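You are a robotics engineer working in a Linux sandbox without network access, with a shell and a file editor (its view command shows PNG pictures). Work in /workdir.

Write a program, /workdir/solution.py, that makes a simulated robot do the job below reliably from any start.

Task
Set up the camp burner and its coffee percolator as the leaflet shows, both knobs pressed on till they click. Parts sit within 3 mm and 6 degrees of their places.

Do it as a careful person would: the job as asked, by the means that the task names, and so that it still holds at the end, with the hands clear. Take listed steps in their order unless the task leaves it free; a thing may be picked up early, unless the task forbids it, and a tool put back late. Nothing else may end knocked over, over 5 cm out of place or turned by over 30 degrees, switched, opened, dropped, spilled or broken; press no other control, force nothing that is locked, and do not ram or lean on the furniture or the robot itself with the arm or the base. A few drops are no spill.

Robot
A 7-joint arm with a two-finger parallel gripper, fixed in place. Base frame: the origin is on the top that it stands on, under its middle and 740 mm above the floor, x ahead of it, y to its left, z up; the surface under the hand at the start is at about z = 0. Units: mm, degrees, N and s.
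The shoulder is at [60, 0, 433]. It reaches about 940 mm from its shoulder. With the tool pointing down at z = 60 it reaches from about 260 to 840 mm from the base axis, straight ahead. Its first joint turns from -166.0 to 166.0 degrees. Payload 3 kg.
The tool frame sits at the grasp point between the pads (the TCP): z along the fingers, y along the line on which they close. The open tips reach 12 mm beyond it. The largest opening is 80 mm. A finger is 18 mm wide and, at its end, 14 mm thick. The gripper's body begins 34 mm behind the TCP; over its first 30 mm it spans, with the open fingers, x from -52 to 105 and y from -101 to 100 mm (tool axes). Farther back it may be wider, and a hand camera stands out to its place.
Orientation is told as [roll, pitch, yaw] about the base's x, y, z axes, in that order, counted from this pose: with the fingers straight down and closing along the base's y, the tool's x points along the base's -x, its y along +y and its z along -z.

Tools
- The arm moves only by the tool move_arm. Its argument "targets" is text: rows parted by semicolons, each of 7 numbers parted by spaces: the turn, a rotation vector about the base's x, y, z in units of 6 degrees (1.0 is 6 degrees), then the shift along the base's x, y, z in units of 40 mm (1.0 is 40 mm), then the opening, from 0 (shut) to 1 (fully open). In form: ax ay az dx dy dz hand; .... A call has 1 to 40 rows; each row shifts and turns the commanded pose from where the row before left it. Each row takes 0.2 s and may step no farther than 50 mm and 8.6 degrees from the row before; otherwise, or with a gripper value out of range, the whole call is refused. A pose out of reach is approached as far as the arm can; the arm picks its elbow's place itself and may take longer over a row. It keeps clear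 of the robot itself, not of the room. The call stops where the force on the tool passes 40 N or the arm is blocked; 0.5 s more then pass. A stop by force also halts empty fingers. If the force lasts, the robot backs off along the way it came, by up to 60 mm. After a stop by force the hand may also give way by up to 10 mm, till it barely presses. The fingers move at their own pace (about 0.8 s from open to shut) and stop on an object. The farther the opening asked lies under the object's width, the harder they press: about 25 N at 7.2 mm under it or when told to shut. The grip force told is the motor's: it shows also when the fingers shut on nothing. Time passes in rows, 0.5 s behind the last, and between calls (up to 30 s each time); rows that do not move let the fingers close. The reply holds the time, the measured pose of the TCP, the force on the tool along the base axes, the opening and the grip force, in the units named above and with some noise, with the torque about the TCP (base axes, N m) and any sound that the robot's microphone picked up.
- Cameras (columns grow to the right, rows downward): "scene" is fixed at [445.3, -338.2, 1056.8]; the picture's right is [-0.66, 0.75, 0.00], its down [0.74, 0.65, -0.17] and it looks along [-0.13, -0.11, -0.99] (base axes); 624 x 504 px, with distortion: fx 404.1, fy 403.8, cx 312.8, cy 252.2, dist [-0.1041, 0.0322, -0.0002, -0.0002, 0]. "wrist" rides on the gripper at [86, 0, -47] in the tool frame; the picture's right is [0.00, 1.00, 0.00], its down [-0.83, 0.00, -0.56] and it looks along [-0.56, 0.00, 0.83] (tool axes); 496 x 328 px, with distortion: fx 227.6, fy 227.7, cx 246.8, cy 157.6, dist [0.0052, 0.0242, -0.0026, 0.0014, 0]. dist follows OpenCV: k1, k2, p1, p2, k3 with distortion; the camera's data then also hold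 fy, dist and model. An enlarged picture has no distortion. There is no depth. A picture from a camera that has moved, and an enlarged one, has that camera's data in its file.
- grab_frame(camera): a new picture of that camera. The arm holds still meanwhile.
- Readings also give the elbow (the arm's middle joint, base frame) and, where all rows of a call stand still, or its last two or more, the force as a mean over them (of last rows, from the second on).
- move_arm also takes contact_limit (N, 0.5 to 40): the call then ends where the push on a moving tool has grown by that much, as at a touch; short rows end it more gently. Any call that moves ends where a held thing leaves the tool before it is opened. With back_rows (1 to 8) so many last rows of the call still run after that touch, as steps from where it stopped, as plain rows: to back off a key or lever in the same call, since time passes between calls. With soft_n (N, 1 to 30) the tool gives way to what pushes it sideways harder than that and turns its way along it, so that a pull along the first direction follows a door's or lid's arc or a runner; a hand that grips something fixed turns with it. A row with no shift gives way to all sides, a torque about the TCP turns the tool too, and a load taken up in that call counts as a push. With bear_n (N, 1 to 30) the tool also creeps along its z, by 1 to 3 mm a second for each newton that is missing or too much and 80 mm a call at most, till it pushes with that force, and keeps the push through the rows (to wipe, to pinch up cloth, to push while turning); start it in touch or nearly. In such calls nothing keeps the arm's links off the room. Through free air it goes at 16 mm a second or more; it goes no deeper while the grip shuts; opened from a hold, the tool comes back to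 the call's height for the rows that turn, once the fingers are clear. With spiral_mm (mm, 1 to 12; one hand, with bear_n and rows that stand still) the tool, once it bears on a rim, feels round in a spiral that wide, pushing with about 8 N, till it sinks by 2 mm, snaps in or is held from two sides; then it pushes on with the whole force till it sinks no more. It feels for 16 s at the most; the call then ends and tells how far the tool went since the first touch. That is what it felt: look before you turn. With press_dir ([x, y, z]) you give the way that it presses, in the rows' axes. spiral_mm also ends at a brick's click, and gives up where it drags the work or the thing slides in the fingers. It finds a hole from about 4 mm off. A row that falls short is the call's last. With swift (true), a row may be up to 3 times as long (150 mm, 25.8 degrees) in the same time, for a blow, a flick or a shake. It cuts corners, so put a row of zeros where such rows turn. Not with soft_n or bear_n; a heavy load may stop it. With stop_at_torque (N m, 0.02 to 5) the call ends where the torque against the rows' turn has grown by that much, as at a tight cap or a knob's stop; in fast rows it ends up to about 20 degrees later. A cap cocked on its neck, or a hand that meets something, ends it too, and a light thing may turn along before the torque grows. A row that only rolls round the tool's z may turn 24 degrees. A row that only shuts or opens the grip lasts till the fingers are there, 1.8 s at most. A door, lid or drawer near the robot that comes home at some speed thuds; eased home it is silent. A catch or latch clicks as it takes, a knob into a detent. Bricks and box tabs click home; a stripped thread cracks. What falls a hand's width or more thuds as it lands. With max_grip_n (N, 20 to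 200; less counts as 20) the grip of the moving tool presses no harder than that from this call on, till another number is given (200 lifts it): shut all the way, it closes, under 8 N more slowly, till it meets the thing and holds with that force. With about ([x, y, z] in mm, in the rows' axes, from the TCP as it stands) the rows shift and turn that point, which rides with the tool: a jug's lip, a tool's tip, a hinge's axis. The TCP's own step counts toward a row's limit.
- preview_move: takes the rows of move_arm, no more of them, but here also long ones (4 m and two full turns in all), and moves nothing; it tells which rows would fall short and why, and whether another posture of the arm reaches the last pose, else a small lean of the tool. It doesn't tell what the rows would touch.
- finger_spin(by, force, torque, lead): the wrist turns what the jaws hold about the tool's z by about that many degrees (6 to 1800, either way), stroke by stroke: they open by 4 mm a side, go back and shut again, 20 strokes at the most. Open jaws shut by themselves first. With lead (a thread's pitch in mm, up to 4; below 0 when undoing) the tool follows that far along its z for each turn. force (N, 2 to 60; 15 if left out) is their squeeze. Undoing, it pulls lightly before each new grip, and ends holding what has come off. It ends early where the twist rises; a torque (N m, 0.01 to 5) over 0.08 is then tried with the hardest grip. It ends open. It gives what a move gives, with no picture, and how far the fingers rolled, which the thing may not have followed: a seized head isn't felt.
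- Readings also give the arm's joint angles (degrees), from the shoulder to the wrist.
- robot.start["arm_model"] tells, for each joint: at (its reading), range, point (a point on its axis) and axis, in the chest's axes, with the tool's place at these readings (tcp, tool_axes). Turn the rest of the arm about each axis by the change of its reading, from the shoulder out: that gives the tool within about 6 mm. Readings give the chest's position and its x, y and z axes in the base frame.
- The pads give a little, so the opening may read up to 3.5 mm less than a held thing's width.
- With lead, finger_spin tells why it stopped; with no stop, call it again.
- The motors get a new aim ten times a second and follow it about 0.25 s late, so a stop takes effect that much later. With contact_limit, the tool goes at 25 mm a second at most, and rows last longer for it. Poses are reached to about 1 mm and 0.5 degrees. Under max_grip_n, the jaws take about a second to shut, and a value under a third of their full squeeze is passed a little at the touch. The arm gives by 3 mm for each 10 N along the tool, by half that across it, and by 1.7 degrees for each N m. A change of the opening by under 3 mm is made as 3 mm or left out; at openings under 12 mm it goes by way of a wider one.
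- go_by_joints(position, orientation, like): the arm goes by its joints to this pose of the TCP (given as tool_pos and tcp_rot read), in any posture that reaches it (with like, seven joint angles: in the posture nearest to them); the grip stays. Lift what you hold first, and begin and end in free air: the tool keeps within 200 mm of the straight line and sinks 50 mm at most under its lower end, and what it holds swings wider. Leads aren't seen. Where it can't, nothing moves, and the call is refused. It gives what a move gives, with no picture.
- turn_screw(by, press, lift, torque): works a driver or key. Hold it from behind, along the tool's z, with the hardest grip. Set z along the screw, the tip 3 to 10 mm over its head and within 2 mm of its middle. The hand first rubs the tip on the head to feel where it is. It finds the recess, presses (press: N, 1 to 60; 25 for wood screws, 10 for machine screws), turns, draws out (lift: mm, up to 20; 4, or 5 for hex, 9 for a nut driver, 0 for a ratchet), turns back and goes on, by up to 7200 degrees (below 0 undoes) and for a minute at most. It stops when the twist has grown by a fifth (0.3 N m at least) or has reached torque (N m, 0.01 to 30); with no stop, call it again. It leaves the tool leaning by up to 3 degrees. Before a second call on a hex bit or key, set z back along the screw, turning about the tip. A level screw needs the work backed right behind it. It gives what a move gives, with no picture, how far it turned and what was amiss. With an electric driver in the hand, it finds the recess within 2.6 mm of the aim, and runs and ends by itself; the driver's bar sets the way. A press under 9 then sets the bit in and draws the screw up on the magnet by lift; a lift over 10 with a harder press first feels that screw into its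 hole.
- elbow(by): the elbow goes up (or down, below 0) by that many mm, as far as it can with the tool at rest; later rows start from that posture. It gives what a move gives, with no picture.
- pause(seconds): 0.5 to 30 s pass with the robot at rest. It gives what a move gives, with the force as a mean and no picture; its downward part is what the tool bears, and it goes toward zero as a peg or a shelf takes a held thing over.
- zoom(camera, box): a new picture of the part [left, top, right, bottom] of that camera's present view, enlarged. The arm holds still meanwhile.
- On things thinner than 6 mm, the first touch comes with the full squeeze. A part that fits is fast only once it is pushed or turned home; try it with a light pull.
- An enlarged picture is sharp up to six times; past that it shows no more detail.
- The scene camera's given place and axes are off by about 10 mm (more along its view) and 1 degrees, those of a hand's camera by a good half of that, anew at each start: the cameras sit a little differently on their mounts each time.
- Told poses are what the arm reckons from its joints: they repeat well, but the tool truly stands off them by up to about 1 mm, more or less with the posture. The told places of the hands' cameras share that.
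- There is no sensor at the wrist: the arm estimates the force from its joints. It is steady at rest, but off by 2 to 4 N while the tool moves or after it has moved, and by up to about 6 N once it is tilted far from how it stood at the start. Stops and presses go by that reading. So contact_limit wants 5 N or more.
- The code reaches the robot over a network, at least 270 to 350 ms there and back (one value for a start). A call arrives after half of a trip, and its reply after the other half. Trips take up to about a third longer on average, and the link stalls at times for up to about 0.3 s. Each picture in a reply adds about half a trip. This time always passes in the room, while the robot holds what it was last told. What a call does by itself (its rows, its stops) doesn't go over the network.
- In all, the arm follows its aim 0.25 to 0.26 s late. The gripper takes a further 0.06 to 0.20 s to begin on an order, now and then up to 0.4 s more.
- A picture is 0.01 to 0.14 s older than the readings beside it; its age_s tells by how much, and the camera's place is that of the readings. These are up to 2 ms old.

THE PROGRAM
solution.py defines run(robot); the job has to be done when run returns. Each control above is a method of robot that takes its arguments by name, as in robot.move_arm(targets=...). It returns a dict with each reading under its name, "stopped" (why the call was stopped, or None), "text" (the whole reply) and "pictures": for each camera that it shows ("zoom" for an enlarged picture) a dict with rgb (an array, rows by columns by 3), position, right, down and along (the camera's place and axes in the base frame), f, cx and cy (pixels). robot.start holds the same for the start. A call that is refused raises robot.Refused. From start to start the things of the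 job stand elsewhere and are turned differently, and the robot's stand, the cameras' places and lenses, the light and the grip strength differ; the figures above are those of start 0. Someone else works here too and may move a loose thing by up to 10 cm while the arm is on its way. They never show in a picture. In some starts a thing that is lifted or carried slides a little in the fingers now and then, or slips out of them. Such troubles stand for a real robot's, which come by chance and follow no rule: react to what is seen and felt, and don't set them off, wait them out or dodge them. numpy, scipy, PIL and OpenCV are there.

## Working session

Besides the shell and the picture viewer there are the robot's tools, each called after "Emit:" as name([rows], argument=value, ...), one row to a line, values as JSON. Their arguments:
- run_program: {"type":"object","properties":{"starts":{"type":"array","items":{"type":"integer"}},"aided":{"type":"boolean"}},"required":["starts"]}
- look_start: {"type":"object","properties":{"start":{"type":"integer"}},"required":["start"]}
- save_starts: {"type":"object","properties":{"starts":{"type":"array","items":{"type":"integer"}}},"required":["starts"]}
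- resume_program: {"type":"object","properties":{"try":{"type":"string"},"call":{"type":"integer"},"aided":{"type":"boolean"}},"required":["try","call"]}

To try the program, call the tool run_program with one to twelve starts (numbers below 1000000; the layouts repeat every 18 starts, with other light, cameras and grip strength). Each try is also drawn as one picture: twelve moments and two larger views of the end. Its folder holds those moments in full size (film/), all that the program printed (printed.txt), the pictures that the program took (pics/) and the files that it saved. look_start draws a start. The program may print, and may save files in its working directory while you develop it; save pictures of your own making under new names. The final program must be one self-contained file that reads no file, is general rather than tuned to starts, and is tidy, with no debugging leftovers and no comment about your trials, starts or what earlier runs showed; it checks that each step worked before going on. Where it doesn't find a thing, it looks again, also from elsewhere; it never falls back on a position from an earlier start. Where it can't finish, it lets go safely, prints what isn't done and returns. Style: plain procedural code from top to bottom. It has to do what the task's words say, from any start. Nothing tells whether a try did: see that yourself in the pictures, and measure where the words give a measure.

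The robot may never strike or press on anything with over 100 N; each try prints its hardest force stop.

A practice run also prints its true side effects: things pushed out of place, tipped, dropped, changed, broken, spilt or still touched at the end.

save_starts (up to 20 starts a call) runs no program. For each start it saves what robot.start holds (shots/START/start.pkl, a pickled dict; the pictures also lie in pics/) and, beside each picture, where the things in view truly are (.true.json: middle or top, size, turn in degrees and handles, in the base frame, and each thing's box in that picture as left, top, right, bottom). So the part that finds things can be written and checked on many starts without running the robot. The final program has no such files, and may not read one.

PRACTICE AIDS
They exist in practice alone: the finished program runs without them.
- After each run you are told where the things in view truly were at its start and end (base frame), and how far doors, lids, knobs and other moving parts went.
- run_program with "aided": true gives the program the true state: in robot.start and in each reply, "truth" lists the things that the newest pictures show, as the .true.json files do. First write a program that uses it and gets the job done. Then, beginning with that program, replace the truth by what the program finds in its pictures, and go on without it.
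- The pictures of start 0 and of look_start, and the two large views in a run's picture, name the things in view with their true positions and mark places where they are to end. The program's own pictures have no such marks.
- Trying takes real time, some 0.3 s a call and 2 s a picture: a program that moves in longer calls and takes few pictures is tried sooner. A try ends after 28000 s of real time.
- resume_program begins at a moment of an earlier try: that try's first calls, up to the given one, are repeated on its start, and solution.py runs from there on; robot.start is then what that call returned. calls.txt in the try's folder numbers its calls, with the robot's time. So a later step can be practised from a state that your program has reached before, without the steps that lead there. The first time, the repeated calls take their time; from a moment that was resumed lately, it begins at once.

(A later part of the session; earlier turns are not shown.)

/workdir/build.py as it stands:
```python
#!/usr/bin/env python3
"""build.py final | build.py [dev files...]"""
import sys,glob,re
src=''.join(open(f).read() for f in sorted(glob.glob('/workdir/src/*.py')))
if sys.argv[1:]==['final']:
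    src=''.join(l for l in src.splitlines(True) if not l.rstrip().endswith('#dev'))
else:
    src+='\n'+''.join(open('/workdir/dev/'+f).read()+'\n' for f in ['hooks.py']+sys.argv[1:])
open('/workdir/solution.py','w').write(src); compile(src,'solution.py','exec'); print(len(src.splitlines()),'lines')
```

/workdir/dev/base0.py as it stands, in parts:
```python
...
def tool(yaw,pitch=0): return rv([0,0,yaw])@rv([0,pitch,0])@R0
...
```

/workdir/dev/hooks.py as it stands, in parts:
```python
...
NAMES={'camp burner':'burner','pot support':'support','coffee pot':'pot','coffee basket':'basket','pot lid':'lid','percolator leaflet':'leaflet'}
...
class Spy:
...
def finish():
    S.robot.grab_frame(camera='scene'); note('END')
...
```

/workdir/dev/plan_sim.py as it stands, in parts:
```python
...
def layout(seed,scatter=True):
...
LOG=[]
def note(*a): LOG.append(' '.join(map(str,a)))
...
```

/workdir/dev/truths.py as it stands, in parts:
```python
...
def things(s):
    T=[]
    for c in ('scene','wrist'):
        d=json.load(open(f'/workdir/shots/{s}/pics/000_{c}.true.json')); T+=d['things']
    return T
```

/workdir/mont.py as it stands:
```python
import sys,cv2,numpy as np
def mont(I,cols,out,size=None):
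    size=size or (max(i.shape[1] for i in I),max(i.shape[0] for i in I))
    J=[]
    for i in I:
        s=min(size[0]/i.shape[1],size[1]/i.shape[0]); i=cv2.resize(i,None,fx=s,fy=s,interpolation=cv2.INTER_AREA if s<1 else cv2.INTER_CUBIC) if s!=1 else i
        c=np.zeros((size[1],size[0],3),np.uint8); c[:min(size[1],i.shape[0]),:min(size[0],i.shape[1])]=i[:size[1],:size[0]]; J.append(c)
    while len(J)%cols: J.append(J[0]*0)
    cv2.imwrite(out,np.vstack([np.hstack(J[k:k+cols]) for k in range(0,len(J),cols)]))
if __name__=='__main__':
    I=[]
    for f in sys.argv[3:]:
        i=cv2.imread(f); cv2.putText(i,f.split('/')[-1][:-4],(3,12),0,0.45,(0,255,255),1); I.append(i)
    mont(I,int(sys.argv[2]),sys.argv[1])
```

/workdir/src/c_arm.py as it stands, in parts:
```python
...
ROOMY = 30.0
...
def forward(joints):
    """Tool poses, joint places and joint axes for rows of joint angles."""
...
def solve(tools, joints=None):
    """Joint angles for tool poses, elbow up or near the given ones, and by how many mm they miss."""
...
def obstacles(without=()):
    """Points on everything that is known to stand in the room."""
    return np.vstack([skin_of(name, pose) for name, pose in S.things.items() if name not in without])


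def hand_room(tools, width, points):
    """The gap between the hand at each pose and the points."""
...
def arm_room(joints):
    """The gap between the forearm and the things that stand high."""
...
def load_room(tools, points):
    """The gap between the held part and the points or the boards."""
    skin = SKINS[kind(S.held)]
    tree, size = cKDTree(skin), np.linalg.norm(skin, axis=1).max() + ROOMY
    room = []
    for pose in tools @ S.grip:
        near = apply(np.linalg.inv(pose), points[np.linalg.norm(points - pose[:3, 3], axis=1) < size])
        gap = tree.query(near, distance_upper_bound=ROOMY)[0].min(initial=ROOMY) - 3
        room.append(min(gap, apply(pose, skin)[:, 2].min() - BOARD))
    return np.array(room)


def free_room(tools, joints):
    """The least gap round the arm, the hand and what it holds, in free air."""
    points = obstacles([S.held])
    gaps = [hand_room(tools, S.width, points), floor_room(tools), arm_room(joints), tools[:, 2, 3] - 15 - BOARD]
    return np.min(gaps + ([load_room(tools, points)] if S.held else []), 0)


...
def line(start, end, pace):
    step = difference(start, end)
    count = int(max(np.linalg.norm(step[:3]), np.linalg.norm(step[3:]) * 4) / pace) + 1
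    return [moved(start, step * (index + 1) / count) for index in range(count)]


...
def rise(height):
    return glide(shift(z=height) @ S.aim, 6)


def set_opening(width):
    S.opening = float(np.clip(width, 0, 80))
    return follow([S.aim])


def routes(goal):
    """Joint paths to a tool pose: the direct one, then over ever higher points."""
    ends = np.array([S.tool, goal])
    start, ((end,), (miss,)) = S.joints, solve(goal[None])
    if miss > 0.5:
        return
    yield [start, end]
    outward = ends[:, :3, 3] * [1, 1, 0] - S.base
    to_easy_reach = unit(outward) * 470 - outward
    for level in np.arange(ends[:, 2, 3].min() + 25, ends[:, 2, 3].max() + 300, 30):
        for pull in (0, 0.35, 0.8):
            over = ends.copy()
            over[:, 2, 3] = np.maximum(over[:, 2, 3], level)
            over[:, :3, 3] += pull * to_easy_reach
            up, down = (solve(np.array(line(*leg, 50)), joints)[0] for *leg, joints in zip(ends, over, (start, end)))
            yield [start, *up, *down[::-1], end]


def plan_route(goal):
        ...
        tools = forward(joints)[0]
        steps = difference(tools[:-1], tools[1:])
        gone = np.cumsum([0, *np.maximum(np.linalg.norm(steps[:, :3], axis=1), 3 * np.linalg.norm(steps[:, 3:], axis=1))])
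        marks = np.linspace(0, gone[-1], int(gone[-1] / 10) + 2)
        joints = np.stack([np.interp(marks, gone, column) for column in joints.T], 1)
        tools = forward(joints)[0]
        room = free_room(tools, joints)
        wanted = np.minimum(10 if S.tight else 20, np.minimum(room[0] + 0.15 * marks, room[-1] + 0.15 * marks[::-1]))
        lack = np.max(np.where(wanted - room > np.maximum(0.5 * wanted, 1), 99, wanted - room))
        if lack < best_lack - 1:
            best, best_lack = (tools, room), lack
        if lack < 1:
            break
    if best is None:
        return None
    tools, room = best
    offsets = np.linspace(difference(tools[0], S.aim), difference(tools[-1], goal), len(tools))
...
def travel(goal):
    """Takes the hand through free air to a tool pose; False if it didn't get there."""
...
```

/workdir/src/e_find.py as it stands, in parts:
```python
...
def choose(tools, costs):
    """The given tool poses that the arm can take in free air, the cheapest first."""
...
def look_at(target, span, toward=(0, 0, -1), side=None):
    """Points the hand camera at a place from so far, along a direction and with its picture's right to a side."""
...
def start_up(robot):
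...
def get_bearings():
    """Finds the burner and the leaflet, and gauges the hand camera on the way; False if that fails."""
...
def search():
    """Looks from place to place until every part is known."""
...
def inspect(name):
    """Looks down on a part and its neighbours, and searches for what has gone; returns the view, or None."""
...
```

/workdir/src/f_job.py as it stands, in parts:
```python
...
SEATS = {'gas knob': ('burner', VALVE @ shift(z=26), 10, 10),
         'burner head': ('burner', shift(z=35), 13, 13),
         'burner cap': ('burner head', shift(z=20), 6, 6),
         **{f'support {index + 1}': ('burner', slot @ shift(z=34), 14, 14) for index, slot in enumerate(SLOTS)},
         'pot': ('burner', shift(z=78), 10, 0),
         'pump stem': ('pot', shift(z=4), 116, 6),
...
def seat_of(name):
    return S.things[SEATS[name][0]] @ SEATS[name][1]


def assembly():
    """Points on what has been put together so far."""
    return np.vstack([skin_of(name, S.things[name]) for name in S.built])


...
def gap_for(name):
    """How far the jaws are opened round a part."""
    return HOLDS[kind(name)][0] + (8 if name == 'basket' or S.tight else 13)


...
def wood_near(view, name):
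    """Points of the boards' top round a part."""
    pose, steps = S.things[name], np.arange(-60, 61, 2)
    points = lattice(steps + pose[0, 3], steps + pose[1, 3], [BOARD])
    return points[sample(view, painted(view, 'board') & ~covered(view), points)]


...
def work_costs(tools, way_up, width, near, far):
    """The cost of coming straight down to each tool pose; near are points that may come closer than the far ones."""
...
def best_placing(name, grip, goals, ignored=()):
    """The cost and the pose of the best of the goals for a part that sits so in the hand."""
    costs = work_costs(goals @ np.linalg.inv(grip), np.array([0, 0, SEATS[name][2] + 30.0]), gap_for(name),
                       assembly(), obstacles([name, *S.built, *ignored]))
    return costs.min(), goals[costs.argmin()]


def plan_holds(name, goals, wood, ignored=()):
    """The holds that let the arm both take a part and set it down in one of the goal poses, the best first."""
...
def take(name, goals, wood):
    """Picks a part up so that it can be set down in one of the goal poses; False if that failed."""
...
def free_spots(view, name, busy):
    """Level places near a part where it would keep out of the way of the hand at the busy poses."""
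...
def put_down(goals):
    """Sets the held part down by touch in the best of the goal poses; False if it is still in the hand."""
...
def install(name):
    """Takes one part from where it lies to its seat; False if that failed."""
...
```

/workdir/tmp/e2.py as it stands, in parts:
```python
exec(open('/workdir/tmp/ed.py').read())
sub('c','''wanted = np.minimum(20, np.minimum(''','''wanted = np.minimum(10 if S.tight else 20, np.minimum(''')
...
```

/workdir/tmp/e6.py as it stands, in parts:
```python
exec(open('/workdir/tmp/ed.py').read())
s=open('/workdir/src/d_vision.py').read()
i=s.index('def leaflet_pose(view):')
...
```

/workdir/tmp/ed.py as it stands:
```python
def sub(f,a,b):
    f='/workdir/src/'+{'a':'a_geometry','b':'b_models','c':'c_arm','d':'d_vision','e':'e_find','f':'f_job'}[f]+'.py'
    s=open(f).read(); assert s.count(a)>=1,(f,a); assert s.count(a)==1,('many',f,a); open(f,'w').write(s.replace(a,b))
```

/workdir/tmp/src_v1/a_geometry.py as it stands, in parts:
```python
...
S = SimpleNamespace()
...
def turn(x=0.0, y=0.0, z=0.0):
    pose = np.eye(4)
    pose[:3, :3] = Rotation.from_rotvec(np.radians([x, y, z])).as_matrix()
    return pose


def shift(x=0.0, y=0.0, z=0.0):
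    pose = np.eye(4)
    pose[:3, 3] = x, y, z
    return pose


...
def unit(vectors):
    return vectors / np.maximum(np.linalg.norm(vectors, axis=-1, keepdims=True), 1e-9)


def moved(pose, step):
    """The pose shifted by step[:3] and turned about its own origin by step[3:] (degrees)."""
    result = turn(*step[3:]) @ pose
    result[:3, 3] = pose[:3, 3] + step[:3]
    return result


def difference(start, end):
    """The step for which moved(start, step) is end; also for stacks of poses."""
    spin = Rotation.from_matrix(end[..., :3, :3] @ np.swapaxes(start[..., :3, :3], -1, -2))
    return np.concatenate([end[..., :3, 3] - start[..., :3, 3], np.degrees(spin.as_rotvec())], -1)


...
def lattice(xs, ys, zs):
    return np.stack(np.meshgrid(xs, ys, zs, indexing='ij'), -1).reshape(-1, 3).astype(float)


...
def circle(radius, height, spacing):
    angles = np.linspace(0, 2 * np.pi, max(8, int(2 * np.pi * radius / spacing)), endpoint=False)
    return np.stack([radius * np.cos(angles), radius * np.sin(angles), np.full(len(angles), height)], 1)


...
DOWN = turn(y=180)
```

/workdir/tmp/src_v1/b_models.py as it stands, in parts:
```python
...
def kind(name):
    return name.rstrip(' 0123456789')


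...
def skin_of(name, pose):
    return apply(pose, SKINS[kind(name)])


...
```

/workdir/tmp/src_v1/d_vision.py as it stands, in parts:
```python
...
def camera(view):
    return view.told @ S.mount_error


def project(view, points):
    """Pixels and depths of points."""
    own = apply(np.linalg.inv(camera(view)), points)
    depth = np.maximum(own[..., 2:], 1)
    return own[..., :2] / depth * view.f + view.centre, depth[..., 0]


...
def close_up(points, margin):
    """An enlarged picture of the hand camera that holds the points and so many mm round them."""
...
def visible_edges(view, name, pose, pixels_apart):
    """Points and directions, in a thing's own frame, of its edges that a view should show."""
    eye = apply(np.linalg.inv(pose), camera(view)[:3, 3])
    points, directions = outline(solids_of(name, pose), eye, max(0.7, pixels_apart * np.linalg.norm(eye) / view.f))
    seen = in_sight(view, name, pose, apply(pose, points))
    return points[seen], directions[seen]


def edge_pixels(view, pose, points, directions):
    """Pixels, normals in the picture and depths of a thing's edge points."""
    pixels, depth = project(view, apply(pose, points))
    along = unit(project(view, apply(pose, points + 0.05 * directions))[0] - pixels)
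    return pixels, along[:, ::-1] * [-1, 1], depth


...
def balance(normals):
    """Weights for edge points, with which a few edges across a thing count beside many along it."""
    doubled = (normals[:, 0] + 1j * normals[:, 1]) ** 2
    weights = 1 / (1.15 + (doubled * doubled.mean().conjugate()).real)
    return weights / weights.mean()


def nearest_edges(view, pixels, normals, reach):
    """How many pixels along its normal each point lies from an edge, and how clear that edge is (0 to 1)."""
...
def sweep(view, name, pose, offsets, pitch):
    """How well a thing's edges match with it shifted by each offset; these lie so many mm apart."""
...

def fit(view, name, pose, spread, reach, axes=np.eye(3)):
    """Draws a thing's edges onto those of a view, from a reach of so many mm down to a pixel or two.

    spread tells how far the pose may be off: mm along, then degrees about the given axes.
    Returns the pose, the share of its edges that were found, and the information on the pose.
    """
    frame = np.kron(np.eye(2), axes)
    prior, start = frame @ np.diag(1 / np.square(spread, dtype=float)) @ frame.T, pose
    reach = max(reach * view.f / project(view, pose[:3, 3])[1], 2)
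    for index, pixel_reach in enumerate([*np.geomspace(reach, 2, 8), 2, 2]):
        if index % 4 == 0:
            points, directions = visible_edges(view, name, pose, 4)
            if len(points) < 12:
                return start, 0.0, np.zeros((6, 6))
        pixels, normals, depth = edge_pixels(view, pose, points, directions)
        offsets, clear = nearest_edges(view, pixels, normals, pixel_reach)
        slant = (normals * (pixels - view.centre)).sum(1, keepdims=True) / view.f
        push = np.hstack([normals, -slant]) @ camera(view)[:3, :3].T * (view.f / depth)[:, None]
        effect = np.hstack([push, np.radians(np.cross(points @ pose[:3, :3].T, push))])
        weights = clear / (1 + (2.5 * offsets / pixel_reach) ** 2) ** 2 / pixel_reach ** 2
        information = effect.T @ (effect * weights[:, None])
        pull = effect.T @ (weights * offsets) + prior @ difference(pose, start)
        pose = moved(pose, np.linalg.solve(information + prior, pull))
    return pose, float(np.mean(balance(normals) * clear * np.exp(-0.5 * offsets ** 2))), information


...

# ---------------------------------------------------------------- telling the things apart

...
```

```bash
cd /workdir && cat > tmp/r3.py <<'E'
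__name__='x'
exec(open('/workdir/dev/plan_sim.py').read())
seed,name=int(sys.argv[1]),sys.argv[2]
layout(seed,seed>=100)
_pr=plan_route
def plan_route(goal):
    r=_pr(goal)
    if r is None and verbose[0]:
        verbose[0]-=1
        print('goal',goal[:3,3].round(),'from',S.tool[:3,3].round(),np.degrees(S.joints).round(),'miss',solve(goal[None])[1].round(1),np.degrees(solve(goal[None])[0][0]).round())
        for n,corners in enumerate(routes(goal)):
            joints = np.vstack([np.linspace(a, b, int(np.abs(b - a).max() / 0.02) + 2) for a, b in zip(corners, corners[1:])])
            tools = forward(joints)[0]; room=free_room(tools,joints); i=room.argmin()
            if n%7==1: 
                t=tools[i:i+1]; print(n,len(room),'min %.1f'%room[i],i,tools[i][:3,3].round(),'ends',room[[0,-1]].round(1),{k:round(float(hand_room(t,S.width,skin_of(k,S.things[k]))[0]),1) for k in S.things if k!=S.held and hand_room(t,S.width,skin_of(k,S.things[k]))[0]<15},'arm',arm_room(joints[i:i+1]).round(),'load',load_room(t,obstacles([S.held])).round() if S.held else '')
    return r
verbose=[0]
for n in SEATS:
    if n==name: break
    if len(sys.argv)>3: install(n)
    else: S.things[n]=seat_of(n); S.built.append(n)
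LOG.clear(); verbose[0]=1; print(S.things[name][:3,3].round(),install(name)); print('\n'.join(LOG[:16]))
E
python3 tmp/r3.py 11 basket; python3 tmp/r3.py 1 basket
```

```text
goal [ 127. -487.  272.] from [ 165. -156.   83.] [-58.  21.   1. 167. -17.  22.   6.] miss [0.] [-85.  20.   1. 114.   3.  76.   5.]
1 60 min -2.7 50 [ 146. -451.  235.] ends [ 0.4 27. ] {} arm [196.] load [-3.]
8 65 min -2.3 1 [ 167. -159.   86.] ends [ 0.4 27. ] {} arm [149.] load [-2.]
15 72 min -1.9 1 [ 168. -160.   85.] ends [ 0.4 27. ] {} arm [148.] load [-2.]
22 120 min -1.9 15 [ 167. -160.  138.] ends [ 0.4 27. ] {} arm [194.] load [-2.]
29 116 min -2.2 3 [ 168. -160.   95.] ends [ 0.4 27. ] {} arm [156.] load [-2.]
36 123 min -1.8 1 [ 167. -158.   86.] ends [ 0.4 27. ] {} arm [150.] load [-2.]
43 188 min -2.0 5 [ 167. -157.  102.] ends [ 0.4 27. ] {} arm [164.] load [-2.]
[ 164. -155.    8.] False
travel [ 185. -192.  251.] 22
hold basket cost 7.8 (30, 0, 15) of 6
travel [ 165. -156.   83.] 13
down [ 0. -0. -0. -0. -0. -0.]
shut 0
lifted 0
travel [ 127. -487.  272.] None
put down basket [ 164. -155.    8.] inf
goal [ 159. -487.  272.] from [ 166. -157.   83.] [-58.  21.   1. 167. -17.  22.   5.] miss [0.] [-84.  20.   3. 114.   7.  75.  12.]
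1 60 min -2.7 42 [ 183. -401.  197.] ends [ 0.7 27. ] {'pot': 4.0} arm [161.] load [-3.]
8 65 min -1.4 1 [ 168. -161.   86.] ends [ 0.7 27. ] {} arm [152.] load [-1.]
15 74 min -1.6 1 [ 168. -161.   85.] ends [ 0.7 27. ] {} arm [151.] load [-2.]
22 120 min -2.7 14 [ 167. -159.  134.] ends [ 0.7 27. ] {} arm [193.] load [-3.]
29 115 min -2.4 3 [ 169. -162.   95.] ends [ 0.7 27. ] {} arm [158.] load [-2.]
36 124 min -1.8 1 [ 167. -160.   87.] ends [ 0.7 27. ] {} arm [153.] load [-2.]
43 188 min -2.5 15 [ 167. -159.  136.] ends [ 0.7 27. ] {} arm [195.] load [-2.]
[ 164. -156.    8.] True
travel [ 186. -193.  251.] 21
hold basket cost 7.7 (30, 0, 15) of 6
travel [ 166. -157.   83.] 13
down [-0. -0.  0. -0. -0. -0.]
shut 0
lifted 0
travel [ 159. -487.  272.] None
put down basket [ 164. -156.    8.] 2.961743228260409
travel [ 165. -158.   83.] 31
travel [ 186. -193.  251.] 13
hold basket cost 7.7 (30, 0, 15) of 12
travel [ 165. -158.   83.] 13
down [-0. -0.  0.  0.  0. -0.]
shut 0
lifted 0
travel [ 159. -487.  272.] 30
```

```bash
cd /workdir && python3 mont.py tmp/m.png 3 shots/0/pics/000_scene.png shots/16/pics/000_scene.png shots/1/pics/000_scene.png; grep -n "basket" runs/026_start52/log.txt | cut -c1-140 | head
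```

```text
14:  48.1  149 c18 p10  zoom for basket 0.71
15:  48.1  157 c19 p11   seen basket 0.93 at [ 164. -156.    8.] tilt 0
177: 528.2  795 c233 p79 look basket 0.99 at [ 164. -156.    8.] tilt 0
178: 528.2  797 c233 p79 hold basket cost 7.6 (30, 0, 20) of 12
180: 535.2  801 c236 p80 look basket 0.79 at [ 165. -156.    9.] tilt 0
185: 554.0  823 c243 p81 in hand basket q 0.85 0.86 [ 0.5  0.7  0.3 -0.1 -0.2 -0.1] [ 0.6  0.8  0.3 -0.2 -0.2 -0.1] at [ 127. -487.  230.] t
190: 573.3  862 c251 p83 check basket q 0.90 0 [-0.7 -0.3  0.1 -0.2  0.1  0. ] at [ 124. -487.  147.] tilt 0
201: 606.0  899 c265 p88 target basket q 0.82 [-0.5 -0.2  0.1 -0.   0.1  0. ]
```

View /workdir/tmp/m.png

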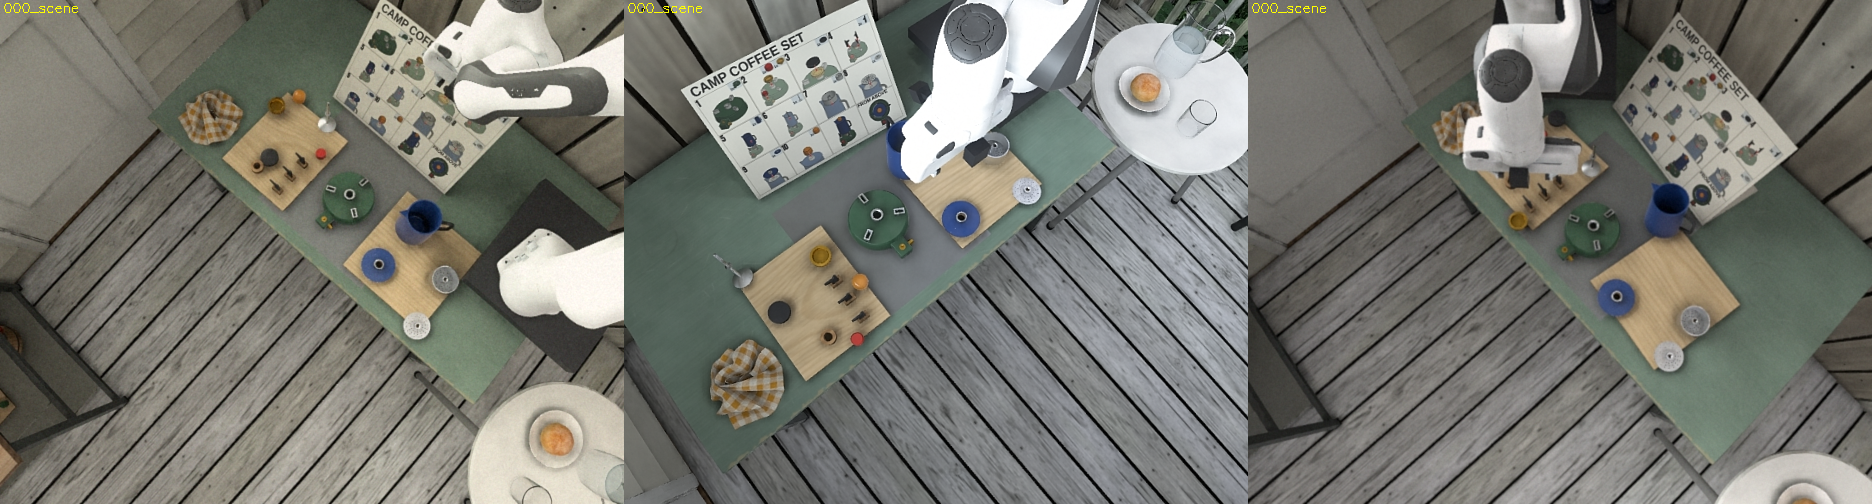

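```bash
cd /workdir && cat > tmp/e3.py <<'E'
exec(open('/workdir/tmp/ed.py').read())
s=open('/workdir/src/c_arm.py').read()
a=s.index('def routes(goal):'); b=s.index('def plan_route(goal):')
s=s[:a]+'''def way_out(tool, joints):
    """The tool pose, at the given one or a little to a side, from which the way up is the most roomy."""
    scores, aside = [], np.vstack([np.zeros(3), circle(25, 0, 18), circle(50, 0, 30)])
    for step in aside:
        way = np.array([shift(*step * share + [0, 0, height]) @ tool
                        for share, height in ((0, 0), (0.3, 0), (0.6, 0), (1, 0), (1, 30), (1, 60), (1, 100), (1, 140))])
        reached, miss = solve(way, joints)
        room = np.minimum(free_room(way, reached), 20)
        scores.append(room.mean() + 3 * room[1:].min() - np.linalg.norm(step) / 20 - miss[3])
    return shift(*aside[np.argmax(scores)]) @ tool


def routes(goal):
    """Joint paths to a tool pose: the direct one, then over ever higher points, at last with steps to the side."""
    ends = np.array([S.tool, goal])
    start, ((end,), (miss,)) = S.joints, solve(goal[None])
    if miss > 0.5:
        return
    yield [start, end]
    for aside in (False, True):
        feet = np.array([way_out(S.tool, start), way_out(goal, end)]) if aside else ends
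        outward = feet[:, :3, 3] * [1, 1, 0] - S.base
        for level in np.arange(ends[:, 2, 3].min() + 25, ends[:, 2, 3].max() + 300, 30):
            for pull in (0, 0.35, 0.8):
                tops = feet.copy()
                tops[:, 2, 3] = np.maximum(tops[:, 2, 3], level)
                tops[:, :3, 3] += pull * (unit(outward) * 470 - outward)
                up, down = (solve(np.array([foot, *line(foot, top, 50)]), joints)[0]
                            for foot, top, joints in zip(feet, tops, (start, end)))
                yield [start, *up, *down[::-1], end]


'''+s[b:]
open('/workdir/src/c_arm.py','w').write(s)
E
python3 tmp/e3.py; python3 tmp/r3.py 11 basket | tail -4; (python3 dev/plan_sim.py 100 200 2 > tmp/ps0.txt 2>&1 &) ; (python3 dev/plan_sim.py 101 200 2 > tmp/ps1.txt 2>&1 &)
```

```text
shut 0
lifted 0
travel [ 127. -487.  272.] None
put down basket [ 164. -155.    8.] inf
```

```bash
cd /workdir && pkill -f plan_sim; sed -i "s/if n%7==1: /if n%9==2: /" tmp/r3.py && cat >> tmp/r3.py <<'E'
w=way_out(S.tool,S.joints); print(difference(S.tool,w).round())
way=np.array(line(S.tool,w,4)+line(w,shift(z=140)@w,20)); j,m=solve(way,S.joints); print(free_room(way,j).round(1),m.round(1),hand_room(way,S.width,obstacles([S.held])).round(1))
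E
python3 tmp/r3.py 11 basket | cut -c1-200
```

```text
goal [ 127. -487.  272.] from [ 165. -156.   83.] [-58.  21.   1. 167. -17.  22.   6.] miss [0.] [-85.  20.   1. 114.   3.  76.   5.]
2 59 min -2.6 45 [ 162. -434.  220.] ends [ 0.4 27. ] {'pot': 10.9} arm [181.] load [-3.]
11 76 min -2.2 3 [ 167. -159.   86.] ends [ 0.4 27. ] {} arm [150.] load [-2.]
20 92 min -1.9 5 [ 169. -161.   95.] ends [ 0.4 27. ] {} arm [155.] load [-2.]
29 120 min -2.2 5 [ 168. -160.   95.] ends [ 0.4 27. ] {} arm [156.] load [-2.]
38 148 min -2.1 6 [ 168. -160.   99.] ends [ 0.4 27. ] {} arm [159.] load [-2.]
47 180 min -2.3 6 [ 168. -159.   99.] ends [ 0.4 27. ] {} arm [159.] load [-2.]
56 67 min -2.4 52 [ 170. -426.  235.] ends [ 0.4 27. ] {} arm [197.] load [-2.]
65 81 min -1.7 1 [ 167. -163.   83.] ends [ 0.4 27. ] {} arm [144.] load [-2.]
74 105 min -1.7 1 [ 167. -163.   83.] ends [ 0.4 27. ] {} arm [144.] load [-2.]
83 134 min -1.7 1 [ 167. -163.   83.] ends [ 0.4 27. ] {} arm [144.] load [-2.]
92 164 min -1.7 1 [ 167. -163.   83.] ends [ 0.4 27. ] {} arm [144.] load [-2.]
[ 164. -155.    8.] False
travel [ 185. -192.  251.] 22
hold basket cost 7.8 (30, 0, 15) of 6
travel [ 165. -156.   83.] 13
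down [ 0. -0. -0. -0. -0. -0.]
shut 0
lifted 0
travel [ 127. -487.  272.] None
put down basket [ 164. -155.    8.] inf
[ 15. -48.   0.   0.   0.   0.]
[-0.6 -1.6  1.4  5.1  8.9 12.7 16.4 20.1 23.9 27.  27.  27.  27.  27.  27.  27.  27.  27.  27.  27.  27. ] [0. 0. 0. 0. 0. 0. 0. 0. 0. 0. 0. 0. 0. 0. 0. 0. 0. 0. 0. 0. 0.] [18.  21.4 24.8 28.2 30.  30
```

```bash
cd /workdir && cat > tmp/e4.py <<'E'
exec(open('/workdir/tmp/ed.py').read())
sub('c','''        gap = tree.query(near, distance_upper_bound=ROOMY)[0].min(initial=ROOMY) - 3
''','''        gap = max(tree.query(near, distance_upper_bound=ROOMY)[0].min(initial=ROOMY) - 3, 0)
''')
sub('c','np.maximum(0.5 * wanted, 1), 99','np.maximum(0.5 * wanted, 2.5), 99')
sub('f','''    costs = work_costs(goals @ np.linalg.inv(grip), np.array([0, 0, SEATS[name][2] + 30.0]), gap_for(name),
                       assembly(), obstacles([name, *S.built, *ignored]))
''','''    way_up = np.array([0, 0, SEATS[name][2] + 30.0 if goals[0, 2, 3] > 20 else 35.0])
    costs = work_costs(goals @ np.linalg.inv(grip), way_up, gap_for(name), assembly(), obstacles([name, *S.built, *ignored]))
''')
E
python3 tmp/e4.py; sed -i '$d' tmp/r3.py; sed -i '$d' tmp/r3.py; python3 tmp/r3.py 11 basket | tail -4; (python3 dev/plan_sim.py 100 180 2 > tmp/ps0.txt 2>&1 &) ; (python3 dev/plan_sim.py 101 180 2 > tmp/ps1.txt 2>&1 &)
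```

```text
lifted 0
travel [ 127. -487.  272.] 29
entry [0. 0. 0. 0. 0. 0.]
sunk [ 0.   0.  -2.5  0.   0.   0. ] [0. 0. 0.] 0 False
```

```bash
cd /workdir && cat tmp/ps0.txt tmp/ps1.txt | sed 's/\[[^|,]*//g' | cut -c1-170; grep -n "fit(\|match(" src/*.py | grep -v "def " | cut -c1-120
```

```text
100 L13 48s 
102 L16 59s 
101 L15 45s 
103 L17 46s 
105 L0 39s 
src/d_vision.py:200:    fits = [fit(view, name, shift(*offsets[scores[index].argmax()]) @ starts[index], spread, 1.5 * p
src/d_vision.py:282:    return match(view, 'full rack', starts, 6, [9, 9, 0.7, 0.3, 0.3, 4], pitch=pitch)
src/d_vision.py:292:        best, shifted = (match(view, name, [pose], reach, [2, 2, 0.5, 0.5, 0.5, 1]) for reach in (5 
src/d_vision.py:300:        best = match(view, name, starts, 5, [9, 9, 0.7, 0.5, 0.5, spin])
src/d_vision.py:302:        leaning = match(view, name, starts, 4, [9, 9, 1.5, 5, 5, spin])
src/d_vision.py:306:        best = match(view, name, [turned_to_handle(view, best[0]) @ turn(z=yaw) for yaw in (0, -2, 2
src/d_vision.py:333:            pose, quality, _ = match(view, cue, starts, 7.5, [9, 9, 6, 0.5, 0.5, 5], pitch=1.5)
src/d_vision.py:355:    return score, upright(fit(views[-1], 'leaflet', pose, [9, 9, 0.5, 0.1, 0.1, 3], 10)[0])
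src/e_find.py:37:            pose, quality, information = match(view, 'burner', starts, 1, [9, 9, 9, 0.7, 0.7, 4])
src/e_find.py:53:    note('mount', difference(np.eye(4), S.mount_error).round(2), 'misfit', np.abs(misfit(x)).max().roun
src/e_find.py:54:    return np.median(np.abs(misfit(x))) < 1.5
src/e_find.py:72:                pose, quality, _ = match(view, 'burner', [pose @ turn(z=yaw) for yaw in (0, -4, 4)], 6,
src/e_find.py:177:            pose, quality, _ = fit(view, name, S.things[name], [2, 2, 1, 1, 1, 1], 3)
src/f_job.py:284:    found, quality, _ = fit(view, name, view.tool @ S.grip, [0.5, 0.5, 0.5, 0.5, 0.5, 0.7], 1.5, axes)
src/f_job.py:286:    slid, slid_quality, _ = match(view, name, starts, 8, [2, 3, 0.7, 1, 1, 4], axes)
src/f_job.py:306:        pose, quality, _ = match(view, name, [S.things[name]], 3, [1.5, 1.5, 0.5, 0.2, 0.2, 1])
src/f_job.py:383:        found, quality, _ = match(view, name, [pose], 1 if name in HOLDERS else 3, [1, 1, 0.5, 0.5, 0.5
src/f_job.py:411:        fits = [match(view, name, [S.things[name]], reach, ON_THE_LEVEL) for name, reach in zip(names, 
src/f_job.py:431:        seen, quality, _ = match(close_up(skin_of('pot', pot), 10), 'pot', [pot], 3, ON_THE_LEVEL)
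src/f_job.py:438:            seen, now_quality, _ = match(close_up(skin_of('pot', goal), 10), 'pot', [goal], 3, ON_THE_L
```

```bash
cd /workdir && cat > tmp/e5.py <<'E'
exec(open('/workdir/tmp/ed.py').read())
import re
s=open('/workdir/src/d_vision.py').read()
a=s.index('def fit(view,'); b=s.index('# ---------------------------------------------------------------- telling')
s=s[:a]+'''def fit(views, name, pose, spread, reach, axes=np.eye(3)):
    """Draws a thing's edges onto those of views, from a reach of so many mm down to a pixel or two.

    spread tells how far the pose may be off: mm along, then degrees about the given axes.
    Returns the pose, the share of its edges that were found, and the information on the pose.
    """
    frame = np.kron(np.eye(2), axes)
    prior, start = frame @ np.diag(1 / np.square(spread, dtype=float)) @ frame.T, pose
    for index, coarseness in enumerate([*np.linspace(1, 0, 8), 0, 0]):
        if index % 4 == 0:
            edges = [(view, *visible_edges(view, name, pose, 4)) for view in views]
            edges = [entry for entry in edges if len(entry[1]) >= 12]
            if not edges:
                return start, 0.0, np.zeros((6, 6))
        information, pull, shares = 0, prior @ difference(pose, start), []
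        for view, points, directions in edges:
            pixel_reach = 2 * max(0.5 * reach * view.f / project(view, start[:3, 3])[1], 1) ** coarseness
            pixels, normals, depth = edge_pixels(view, pose, points, directions)
            offsets, clear = nearest_edges(view, pixels, normals, pixel_reach)
            slant = (normals * (pixels - view.centre)).sum(1, keepdims=True) / view.f
            push = np.hstack([normals, -slant]) @ camera(view)[:3, :3].T * (view.f / depth)[:, None]
            effect = np.hstack([push, np.radians(np.cross(points @ pose[:3, :3].T, push))])
            weights = clear / (1 + (2.5 * offsets / pixel_reach) ** 2) ** 2 / pixel_reach ** 2
            information = information + effect.T @ (effect * weights[:, None])
            pull = pull + effect.T @ (weights * offsets)
            shares.extend(balance(normals) * clear * np.exp(-0.5 * offsets ** 2))
        pose = moved(pose, np.linalg.solve(information + prior, pull))
    return pose, float(np.mean(shares)), information


def match(views, name, starts, reach, spread, axes=np.eye(3), pitch=1.0, depth=0):
    """The best fit from several starts, each tried up to reach mm along the first two axes and depth along the third."""
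    steps = np.arange(-reach, reach + 0.1, pitch)
    offsets = lattice(steps, steps, np.arange(-depth, depth + 0.1, pitch)) @ axes.T
    scores = np.array([sum(sweep(view, name, start, offsets, pitch) for view in views) for start in starts])
    fits = [fit(views, name, shift(*offsets[scores[index].argmax()]) @ starts[index], spread, 1.5 * pitch, axes)
            for index in np.argsort(-scores.max(1))[:4]]
    return max(fits, key=lambda result: result[1])


'''+s[b:]
open('/workdir/src/d_vision.py','w').write(s)
for f in ('d_vision','e_find','f_job'):
    p=f'/workdir/src/{f}.py'; s=open(p).read()
    s=re.sub(r'\b(fit|match)\(view, ',r'\1([view], ',s).replace('fit(views[-1],','fit(views[-1:],')
    s=re.sub(r'match\((close_up\(skin_of\(.pot., \w+\), 10\)),',r'match([\1],',s)
    open(p,'w').write(s)
E
python3 tmp/e5.py; grep -n "fit(\|match(" src/*.py | grep -v "\[view\]" | cut -c1-140
cat > dev/topple.py <<'E'
import random
def truth_of(name):
    S.robot.grab_frame(camera='scene'); T=[t for t in S.fresh if NAMES.get(t['name'],t['name'])==kind(name)]
    return T
def topple(name,pitch_in,pitch_out,height,place=None):
    """dev: picks a part with one pitch and lets it fall with another"""
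    global STYLES
    keep=STYLES; view=inspect(name)
    if view is None: return False
    spots=free_spots(view,name,np.zeros((0,4,4))) if place is None else [place]
    goals=np.vstack([p@np.array([turn(z=y) for y in range(0,360,30)]) for p in spots]); wood=wood_near(view,name)
    STYLES=[(pitch_in,0)]
    if not plan_holds(name,goals,wood): STYLES=keep
    ok=take(name,goals,wood); STYLES=keep
    if not ok: return False
    spot=random.choice(spots)[:3,3]
    for lift in (0,20,40,70):
        tools=np.array([shift(*spot+[0,0,height+lift])@turn(z=y)@DOWN@turn(y=pitch_out) for y in range(0,360,10)])
        j,m=solve(tools); ok=(m<.5)&(forward(j)[1][:,5,2]>110)
        for t in choose(tools[ok],np.zeros(ok.sum()))[:3] if ok.any() else []:
            if travel(t):
                set_opening(60); S.held=None; rise(40); S.things[name]=shift(*spot); S.dropped=spot; return True
    put_down(goals); return False
E
cat > dev/job5.py <<'E'
@guarded
def run(robot):
    start_up(Spy(robot)); random.seed(int(robot.start['tool_pos'][0]*10))
    get_bearings(); search()
    S.tabletop = Delaunay([pose[:2, 3] for name, pose in S.things.items() if name not in ('stand', 'robot')])
    S.cases=[]
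    for name in ('lid','spreader plate','burner cap','gas knob','lid knob','burner head','basket','pump stem','support 1'):
        pin,pout,h=random.choice([(-20,95,90),(-20,95,90),(46,-65,100),(-20,60,60)])
        if not topple(name,pin,pout,h): note('NOT TOPPLED',name); continue
        look_at(S.dropped,400); first=S.count+1; S.robot.grab_frame(camera='wrist'); T=[t for t in S.fresh if NAMES.get(t['name'],t['name'])==kind(name)]
        if not T: T=truth_of(name)
        if not T: note('GONE',name); continue
        t=min(T,key=lambda t:np.linalg.norm(t['centre']-S.dropped)); c=np.array(t['centre']); del S.things[name]
        ball=c+lattice(*[(-45,45)]*2,[0])*(1.7 if name=='pump stem' else 1)
        close_up(ball,10)
        for a in (0,120,240):
            if look_at(c,260,turn(z=a)[:3,:3]@(1,0,-1.8)): close_up(ball,0)
        note('CASE',name,first,S.count,t['centre'],t['tilt'],t['yaw'],'moved',np.linalg.norm((c-S.dropped)[:2]).round())
        S.things[name]=shift(c[0],c[1],0); S.built.append(name)
    finish()
E
./build.py topple.py job5.py; sleep 420; cat tmp/ps0.txt tmp/ps1.txt | sed 's/\[[^|,]*//g' | cut -c1-170 | grep "|"; cat tmp/ps?.txt | wc -l
```

```text
src/d_vision.py:169:def fit(views, name, pose, spread, reach, axes=np.eye(3)):
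src/d_vision.py:199:def match(views, name, starts, reach, spread, axes=np.eye(3), pitch=1.0, depth=0):
src/d_vision.py:204:    fits = [fit(views, name, shift(*offsets[scores[index].argmax()]) @ starts[index], spread, 1.5 * pitch, axes)
src/d_vision.py:359:    return score, upright(fit(views[-1:], 'leaflet', pose, [9, 9, 0.5, 0.1, 0.1, 3], 10)[0])
src/e_find.py:44:        def misfit(x):
src/e_find.py:53:    note('mount', difference(np.eye(4), S.mount_error).round(2), 'misfit', np.abs(misfit(x)).max().round(1))  #dev
src/e_find.py:54:    return np.median(np.abs(misfit(x))) < 1.5
src/f_job.py:431:        seen, quality, _ = match([close_up(skin_of('pot', pot), 10)], 'pot', [pot], 3, ON_THE_LEVEL)
src/f_job.py:438:            seen, now_quality, _ = match([close_up(skin_of('pot', goal), 10)], 'pot', [goal], 3, ON_THE_LEVEL)
1684 lines
118 L0 63s  | support 1: put down pot | basket: 2x None, put down basket , TIGHT, FAILED
120 L3 61s  | burner cap: TIGHT | support 1: put down pump stem 
111 L7 53s  | support 1: put down pot 
123 L6 51s  | support 1: put down pump stem 
125 L10 31s  | burner cap: TIGHT, FAILED
24
```

Emit:
run_program(starts=[3,4,6,10], aided=true)

```text
start 3: the program crashed; ended at 482 s after 177 calls; force stops 0; side effects: none; picture: runs/029_start3/film.png
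truly, at the start (base frame, mm): camp burner middle [142.0, -489.0, 24.0], turned 95.0 degrees; burner head middle [269.0, -722.0, 23.0], turned 90.0 degrees; burner cap middle [139.0, -809.0, 16.0], turned 72.0 degrees; pot support middle [278.0, -645.0, 35.0], turned 90.0 degrees; pot support middle [228.0, -645.0, 35.0], turned 90.0 degrees; pot support middle [178.0, -645.0, 35.0], turned 90.0 degrees; coffee pot middle [116.0, -297.0, 68.0], turned 118.0 degrees; pump stem middle [93.0, -638.0, 68.0], turned 90.0 degrees; coffee basket middle [187.0, -163.0, 27.0], turned 88.0 degrees; spreader plate middle [283.0, -199.0, 14.0], turned 88.0 degrees; pot lid middle [292.0, -329.0, 19.0], turned 124.0 degrees; gas knob middle [228.0, -806.0, 16.0], turned 59.0 degrees; lid knob middle [73.0, -701.0, 21.0], turned 134.0 degrees; percolator leaflet middle [-139.0, -576.0, 133.0], turned 80.0 degrees; coffee pot board middle [188.0, -255.0, 4.0], turned 88.0 degrees; burner board middle [178.0, -703.0, 12.0], turned 90.0 degrees
truly, at the end (base frame, mm): camp burner middle [142.0, -489.0, 24.0], turned 95.0 degrees; burner head middle [98.0, -728.0, 21.0], turned -175.0 degrees; burner cap middle [110.0, -796.0, 16.0], turned -140.0 degrees; pot support middle [278.0, -645.0, 35.0], turned 90.0 degrees; pot support middle [228.0, -645.0, 35.0], turned 90.0 degrees; pot support middle [178.0, -645.0, 35.0], turned 90.0 degrees; coffee pot middle [116.0, -297.0, 68.0], turned 118.0 degrees; pump stem middle [93.0, -638.0, 68.0], turned 90.0 degrees; coffee basket middle [187.0, -163.0, 27.0], turned 88.0 degrees; spreader plate middle [279.0, -374.0, 14.0], turned 171.0 degrees; pot lid middle [198.0, -251.0, 19.0], turned 33.0 degrees; gas knob middle [157.0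, -773.0, 16.0], turned 126.0 degrees; lid knob middle [162.0, -696.0, 21.0], turned 121.0 degrees; coffee pot board middle [188.0, -255.0, 4.0], turned 88.0 degrees
Traceback (most recent call last):
  File "solution.py", line 1633, in g
    try: f(robot)
         ~^^^^^^^
  File "solution.py", line 1672, in run
    if not topple(name,pin,pout,h): note('NOT TOPPLED',name); continue
           ~~~~~~^^^^^^^^^^^^^^^^^
  File "solution.py", line 1650, in topple
    goals=np.vstack([p@np.array([turn(z=y) for y in range(0,360,30)]) for p in spots]); wood=wood_near(view,name)
ValueError: need at least one array to concatenate

start 4: the program ran to its end; ended at 654 s after 246 calls; force stops 0; side effects: none; picture: runs/029_start4/film.png
truly, at the start (base frame, mm): camp burner middle [455.0, -215.0, 24.0], turned 131.0 degrees; burner head middle [681.0, -468.0, 21.0], turned 89.0 degrees; burner cap middle [725.0, -388.0, 16.0], turned 148.0 degrees; pot support middle [671.0, -277.0, 35.0], turned 130.0 degrees; pot support middle [633.0, -309.0, 35.0], turned 130.0 degrees; pot support middle [595.0, -341.0, 35.0], turned 130.0 degrees; coffee pot middle [278.0, -137.0, 68.0], turned 165.0 degrees; pump stem middle [462.0, -426.0, 64.0], turned 49.0 degrees; coffee basket middle [227.0, 6.0, 27.0], turned 135.0 degrees; spreader plate middle [260.0, 138.0, 10.0], turned -155.0 degrees; pot lid middle [391.0, -45.0, 19.0], turned 135.0 degrees; gas knob middle [737.0, -307.0, 16.0], turned 30.0 degrees; lid knob middle [582.0, -515.0, 21.0], turned -9.0 degrees; coffee pot board middle [296.0, -55.0, 4.0], turned 135.0 degrees; burner board middle [632.0, -385.0, 12.0], turned 130.0 degrees; percolator leaflet middle [184.0, -394.0, 133.0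], turned 122.0 degrees
truly, at the end (base frame, mm): camp burner middle [455.0, -215.0, 24.0], turned 131.0 degrees; burner head middle [408.0, -380.0, 13.0], turned 107.0 degrees; burner cap middle [619.0, -393.0, 16.0], turned 4.0 degrees; pot support middle [671.0, -277.0, 35.0], turned 130.0 degrees; pot support middle [633.0, -309.0, 35.0], turned 130.0 degrees; pot support middle [416.0, -483.0, 16.0], turned 31.0 degrees; coffee pot middle [278.0, -137.0, 68.0], turned 165.0 degrees; pump stem middle [446.0, -511.0, 60.0], turned -147.0 degrees; coffee basket middle [236.0, -233.0, 23.0], turned 108.0 degrees; spreader plate middle [291.0, 32.0, 14.0], turned 38.0 degrees; pot lid middle [381.0, -30.0, 19.0], turned -126.0 degrees; gas knob middle [576.0, -267.0, 12.0], turned -127.0 degrees; lid knob middle [588.0, -453.0, 21.0], turned -71.0 degrees; percolator leaflet middle [184.0, -394.0, 133.0], turned 122.0 degrees; burner board middle [632.0, -385.0, 12.0], turned 130.0 degrees; yellow cloth middle [821.0, -504.0, 19.0], its own corners [[830.0, -507.0, 1.0], [756.0, -448.0, 6.0], [748.0, -462.0, 23.0], [926.0, -505.0, 1.0]], 29% lying open

start 6: the program ran to its end; ended at 599 s after 214 calls; force stops 0; side effects: none; picture: runs/029_start6/film.png
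truly, at the start (base frame, mm): camp burner middle [454.0, -203.0, 24.0], turned 0.0 degrees; burner head middle [223.0, -310.0, 23.0], turned 0.0 degrees; burner cap middle [156.0, -205.0, 16.0], turned -4.0 degrees; pot support middle [300.0, -320.0, 35.0], turned 0.0 degrees; pot support middle [300.0, -270.0, 35.0], turned 0.0 degrees; pot support middle [300.0, -220.0, 35.0], turned 0.0 degrees; coffee pot middle [666.0, -134.0, 68.0], turned 28.0 degrees; pump stem middle [220.0, -59.0, 64.0], turned -84.0 degrees; coffee basket middle [801.0, -204.0, 27.0], turned -2.0 degrees; spreader plate middle [824.0, -335.0, 14.0], turned -78.0 degrees; pot lid middle [602.0, -303.0, 19.0], turned -88.0 degrees; gas knob middle [369.0, -352.0, 12.0], turned 105.0 degrees; lid knob middle [342.0, -169.0, 21.0], turned -106.0 degrees; burner board middle [243.0, -220.0, 12.0], turned 0.0 degrees; yellow cloth middle [13.0, -274.0, 19.0], its own corners [[4.0, -279.0, 1.0], [99.0, -268.0, 6.0], [94.0, -253.0, 23.0], [-61.0, -348.0, 1.0]], 29% lying open
truly, at the end (base frame, mm): camp burner middle [454.0, -203.0, 24.0], turned 0.0 degrees; burner head middle [204.0, -157.0, 21.0], turned 140.0 degrees; burner cap middle [190.0, -223.0, 16.0], turned 170.0 degrees; pot support middle [300.0, -320.0, 35.0], turned 0.0 degrees; pot support middle [300.0, -270.0, 35.0], turned 0.0 degrees; pot support middle [620.0, -211.0, 10.0], turned -150.0 degrees; coffee pot middle [666.0, -134.0, 68.0], turned 28.0 degrees; pump stem middle [151.0, -57.0, 60.0], turned -154.0 degrees; coffee basket middle [336.0, -51.0, 34.0], turned 129.0 degrees; spreader plate middle [824.0, -335.0, 14.0], turned -78.0 degrees; pot lid middle [494.0, -362.0, 11.0], turned -68.0 degrees;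 gas knob middle [646.0, -314.0, 16.0], turned -55.0 degrees; lid knob middle [288.0, -162.0, 21.0], turned 113.0 degrees; coffee pot board middle [709.0, -206.0, 4.0], turned -2.0 degrees; percolator leaflet middle [382.0, 91.0, 133.0], turned 5.0 degrees; burner board middle [243.0, -220.0, 12.0], turned 0.0 degrees

start 10: the program ran to its end; ended at 624 s after 230 calls; force stops 0; side effects: pc knob on the floor; picture: runs/029_start10/film.png
truly, at the start (base frame, mm): camp burner middle [189.0, -497.0, 24.0], turned 91.0 degrees; burner head middle [341.0, -737.0, 22.0], turned 147.0 degrees; burner cap middle [197.0, -732.0, 16.0], turned -72.0 degrees; pot support middle [320.0, -662.0, 35.0], turned 87.0 degrees; pot support middle [270.0, -659.0, 35.0], turned 87.0 degrees; pot support middle [220.0, -657.0, 35.0], turned 87.0 degrees; coffee pot middle [128.0, -293.0, 68.0], turned 112.0 degrees; pump stem middle [136.0, -645.0, 68.0], turned 87.0 degrees; coffee basket middle [212.0, -166.0, 27.0], turned 82.0 degrees; spreader plate middle [340.0, -165.0, 14.0], turned -7.0 degrees; pot lid middle [300.0, -334.0, 19.0], turned -152.0 degrees; gas knob middle [180.0, -808.0, 16.0], turned -146.0 degrees; lid knob middle [117.0, -761.0, 21.0], turned -141.0 degrees; coffee pot board middle [204.0, -258.0, 4.0], turned 82.0 degrees; percolator leaflet middle [-124.0, -480.0, 133.0], turned 103.0 degrees; burner board middle [217.0, -714.0, 12.0], turned 87.0 degrees
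truly, at the end (base frame, mm): camp burner middle [189.0, -497.0, 24.0], turned 91.0 degrees; burner head middle [345.0, -376.0, 17.0], turned 119.0 degrees; burner cap middle [246.0, -715.0, 16.0], turned -160.0 degrees; pot support middle [320.0, -662.0, 35.0], turned 87.0 degrees; pot support middle [270.0, -659.0, 35.0], turned 87.0 degrees; pot support middle [15.0, -416.0, 2.0], turned -7.0 degrees; coffee pot middle [128.0, -293.0, 68.0], turned 112.0 degrees; pump stem middle [313.0, -449.0, 14.0], turned 112.0 degrees; coffee basket middle [160.0, -208.0, 27.0], turned 82.0 degrees; spreader plate middle [219.0, -329.0, 14.0], turned -156.0 degrees; pot lid middle [291.0, -242.0, 19.0], turned 49.0 degrees; lid knob middle [130.0, -740.0, 21.0], turned -84.0 degrees; percolator leaflet middle [-124.0, -480.0, 133.0], turned 103.0 degrees; coffee pot board middle [204.0, -258.0, 4.0], turned 82.0 degrees; burner board middle [217.0, -714.0, 12.0], turned 87.0 degrees
```

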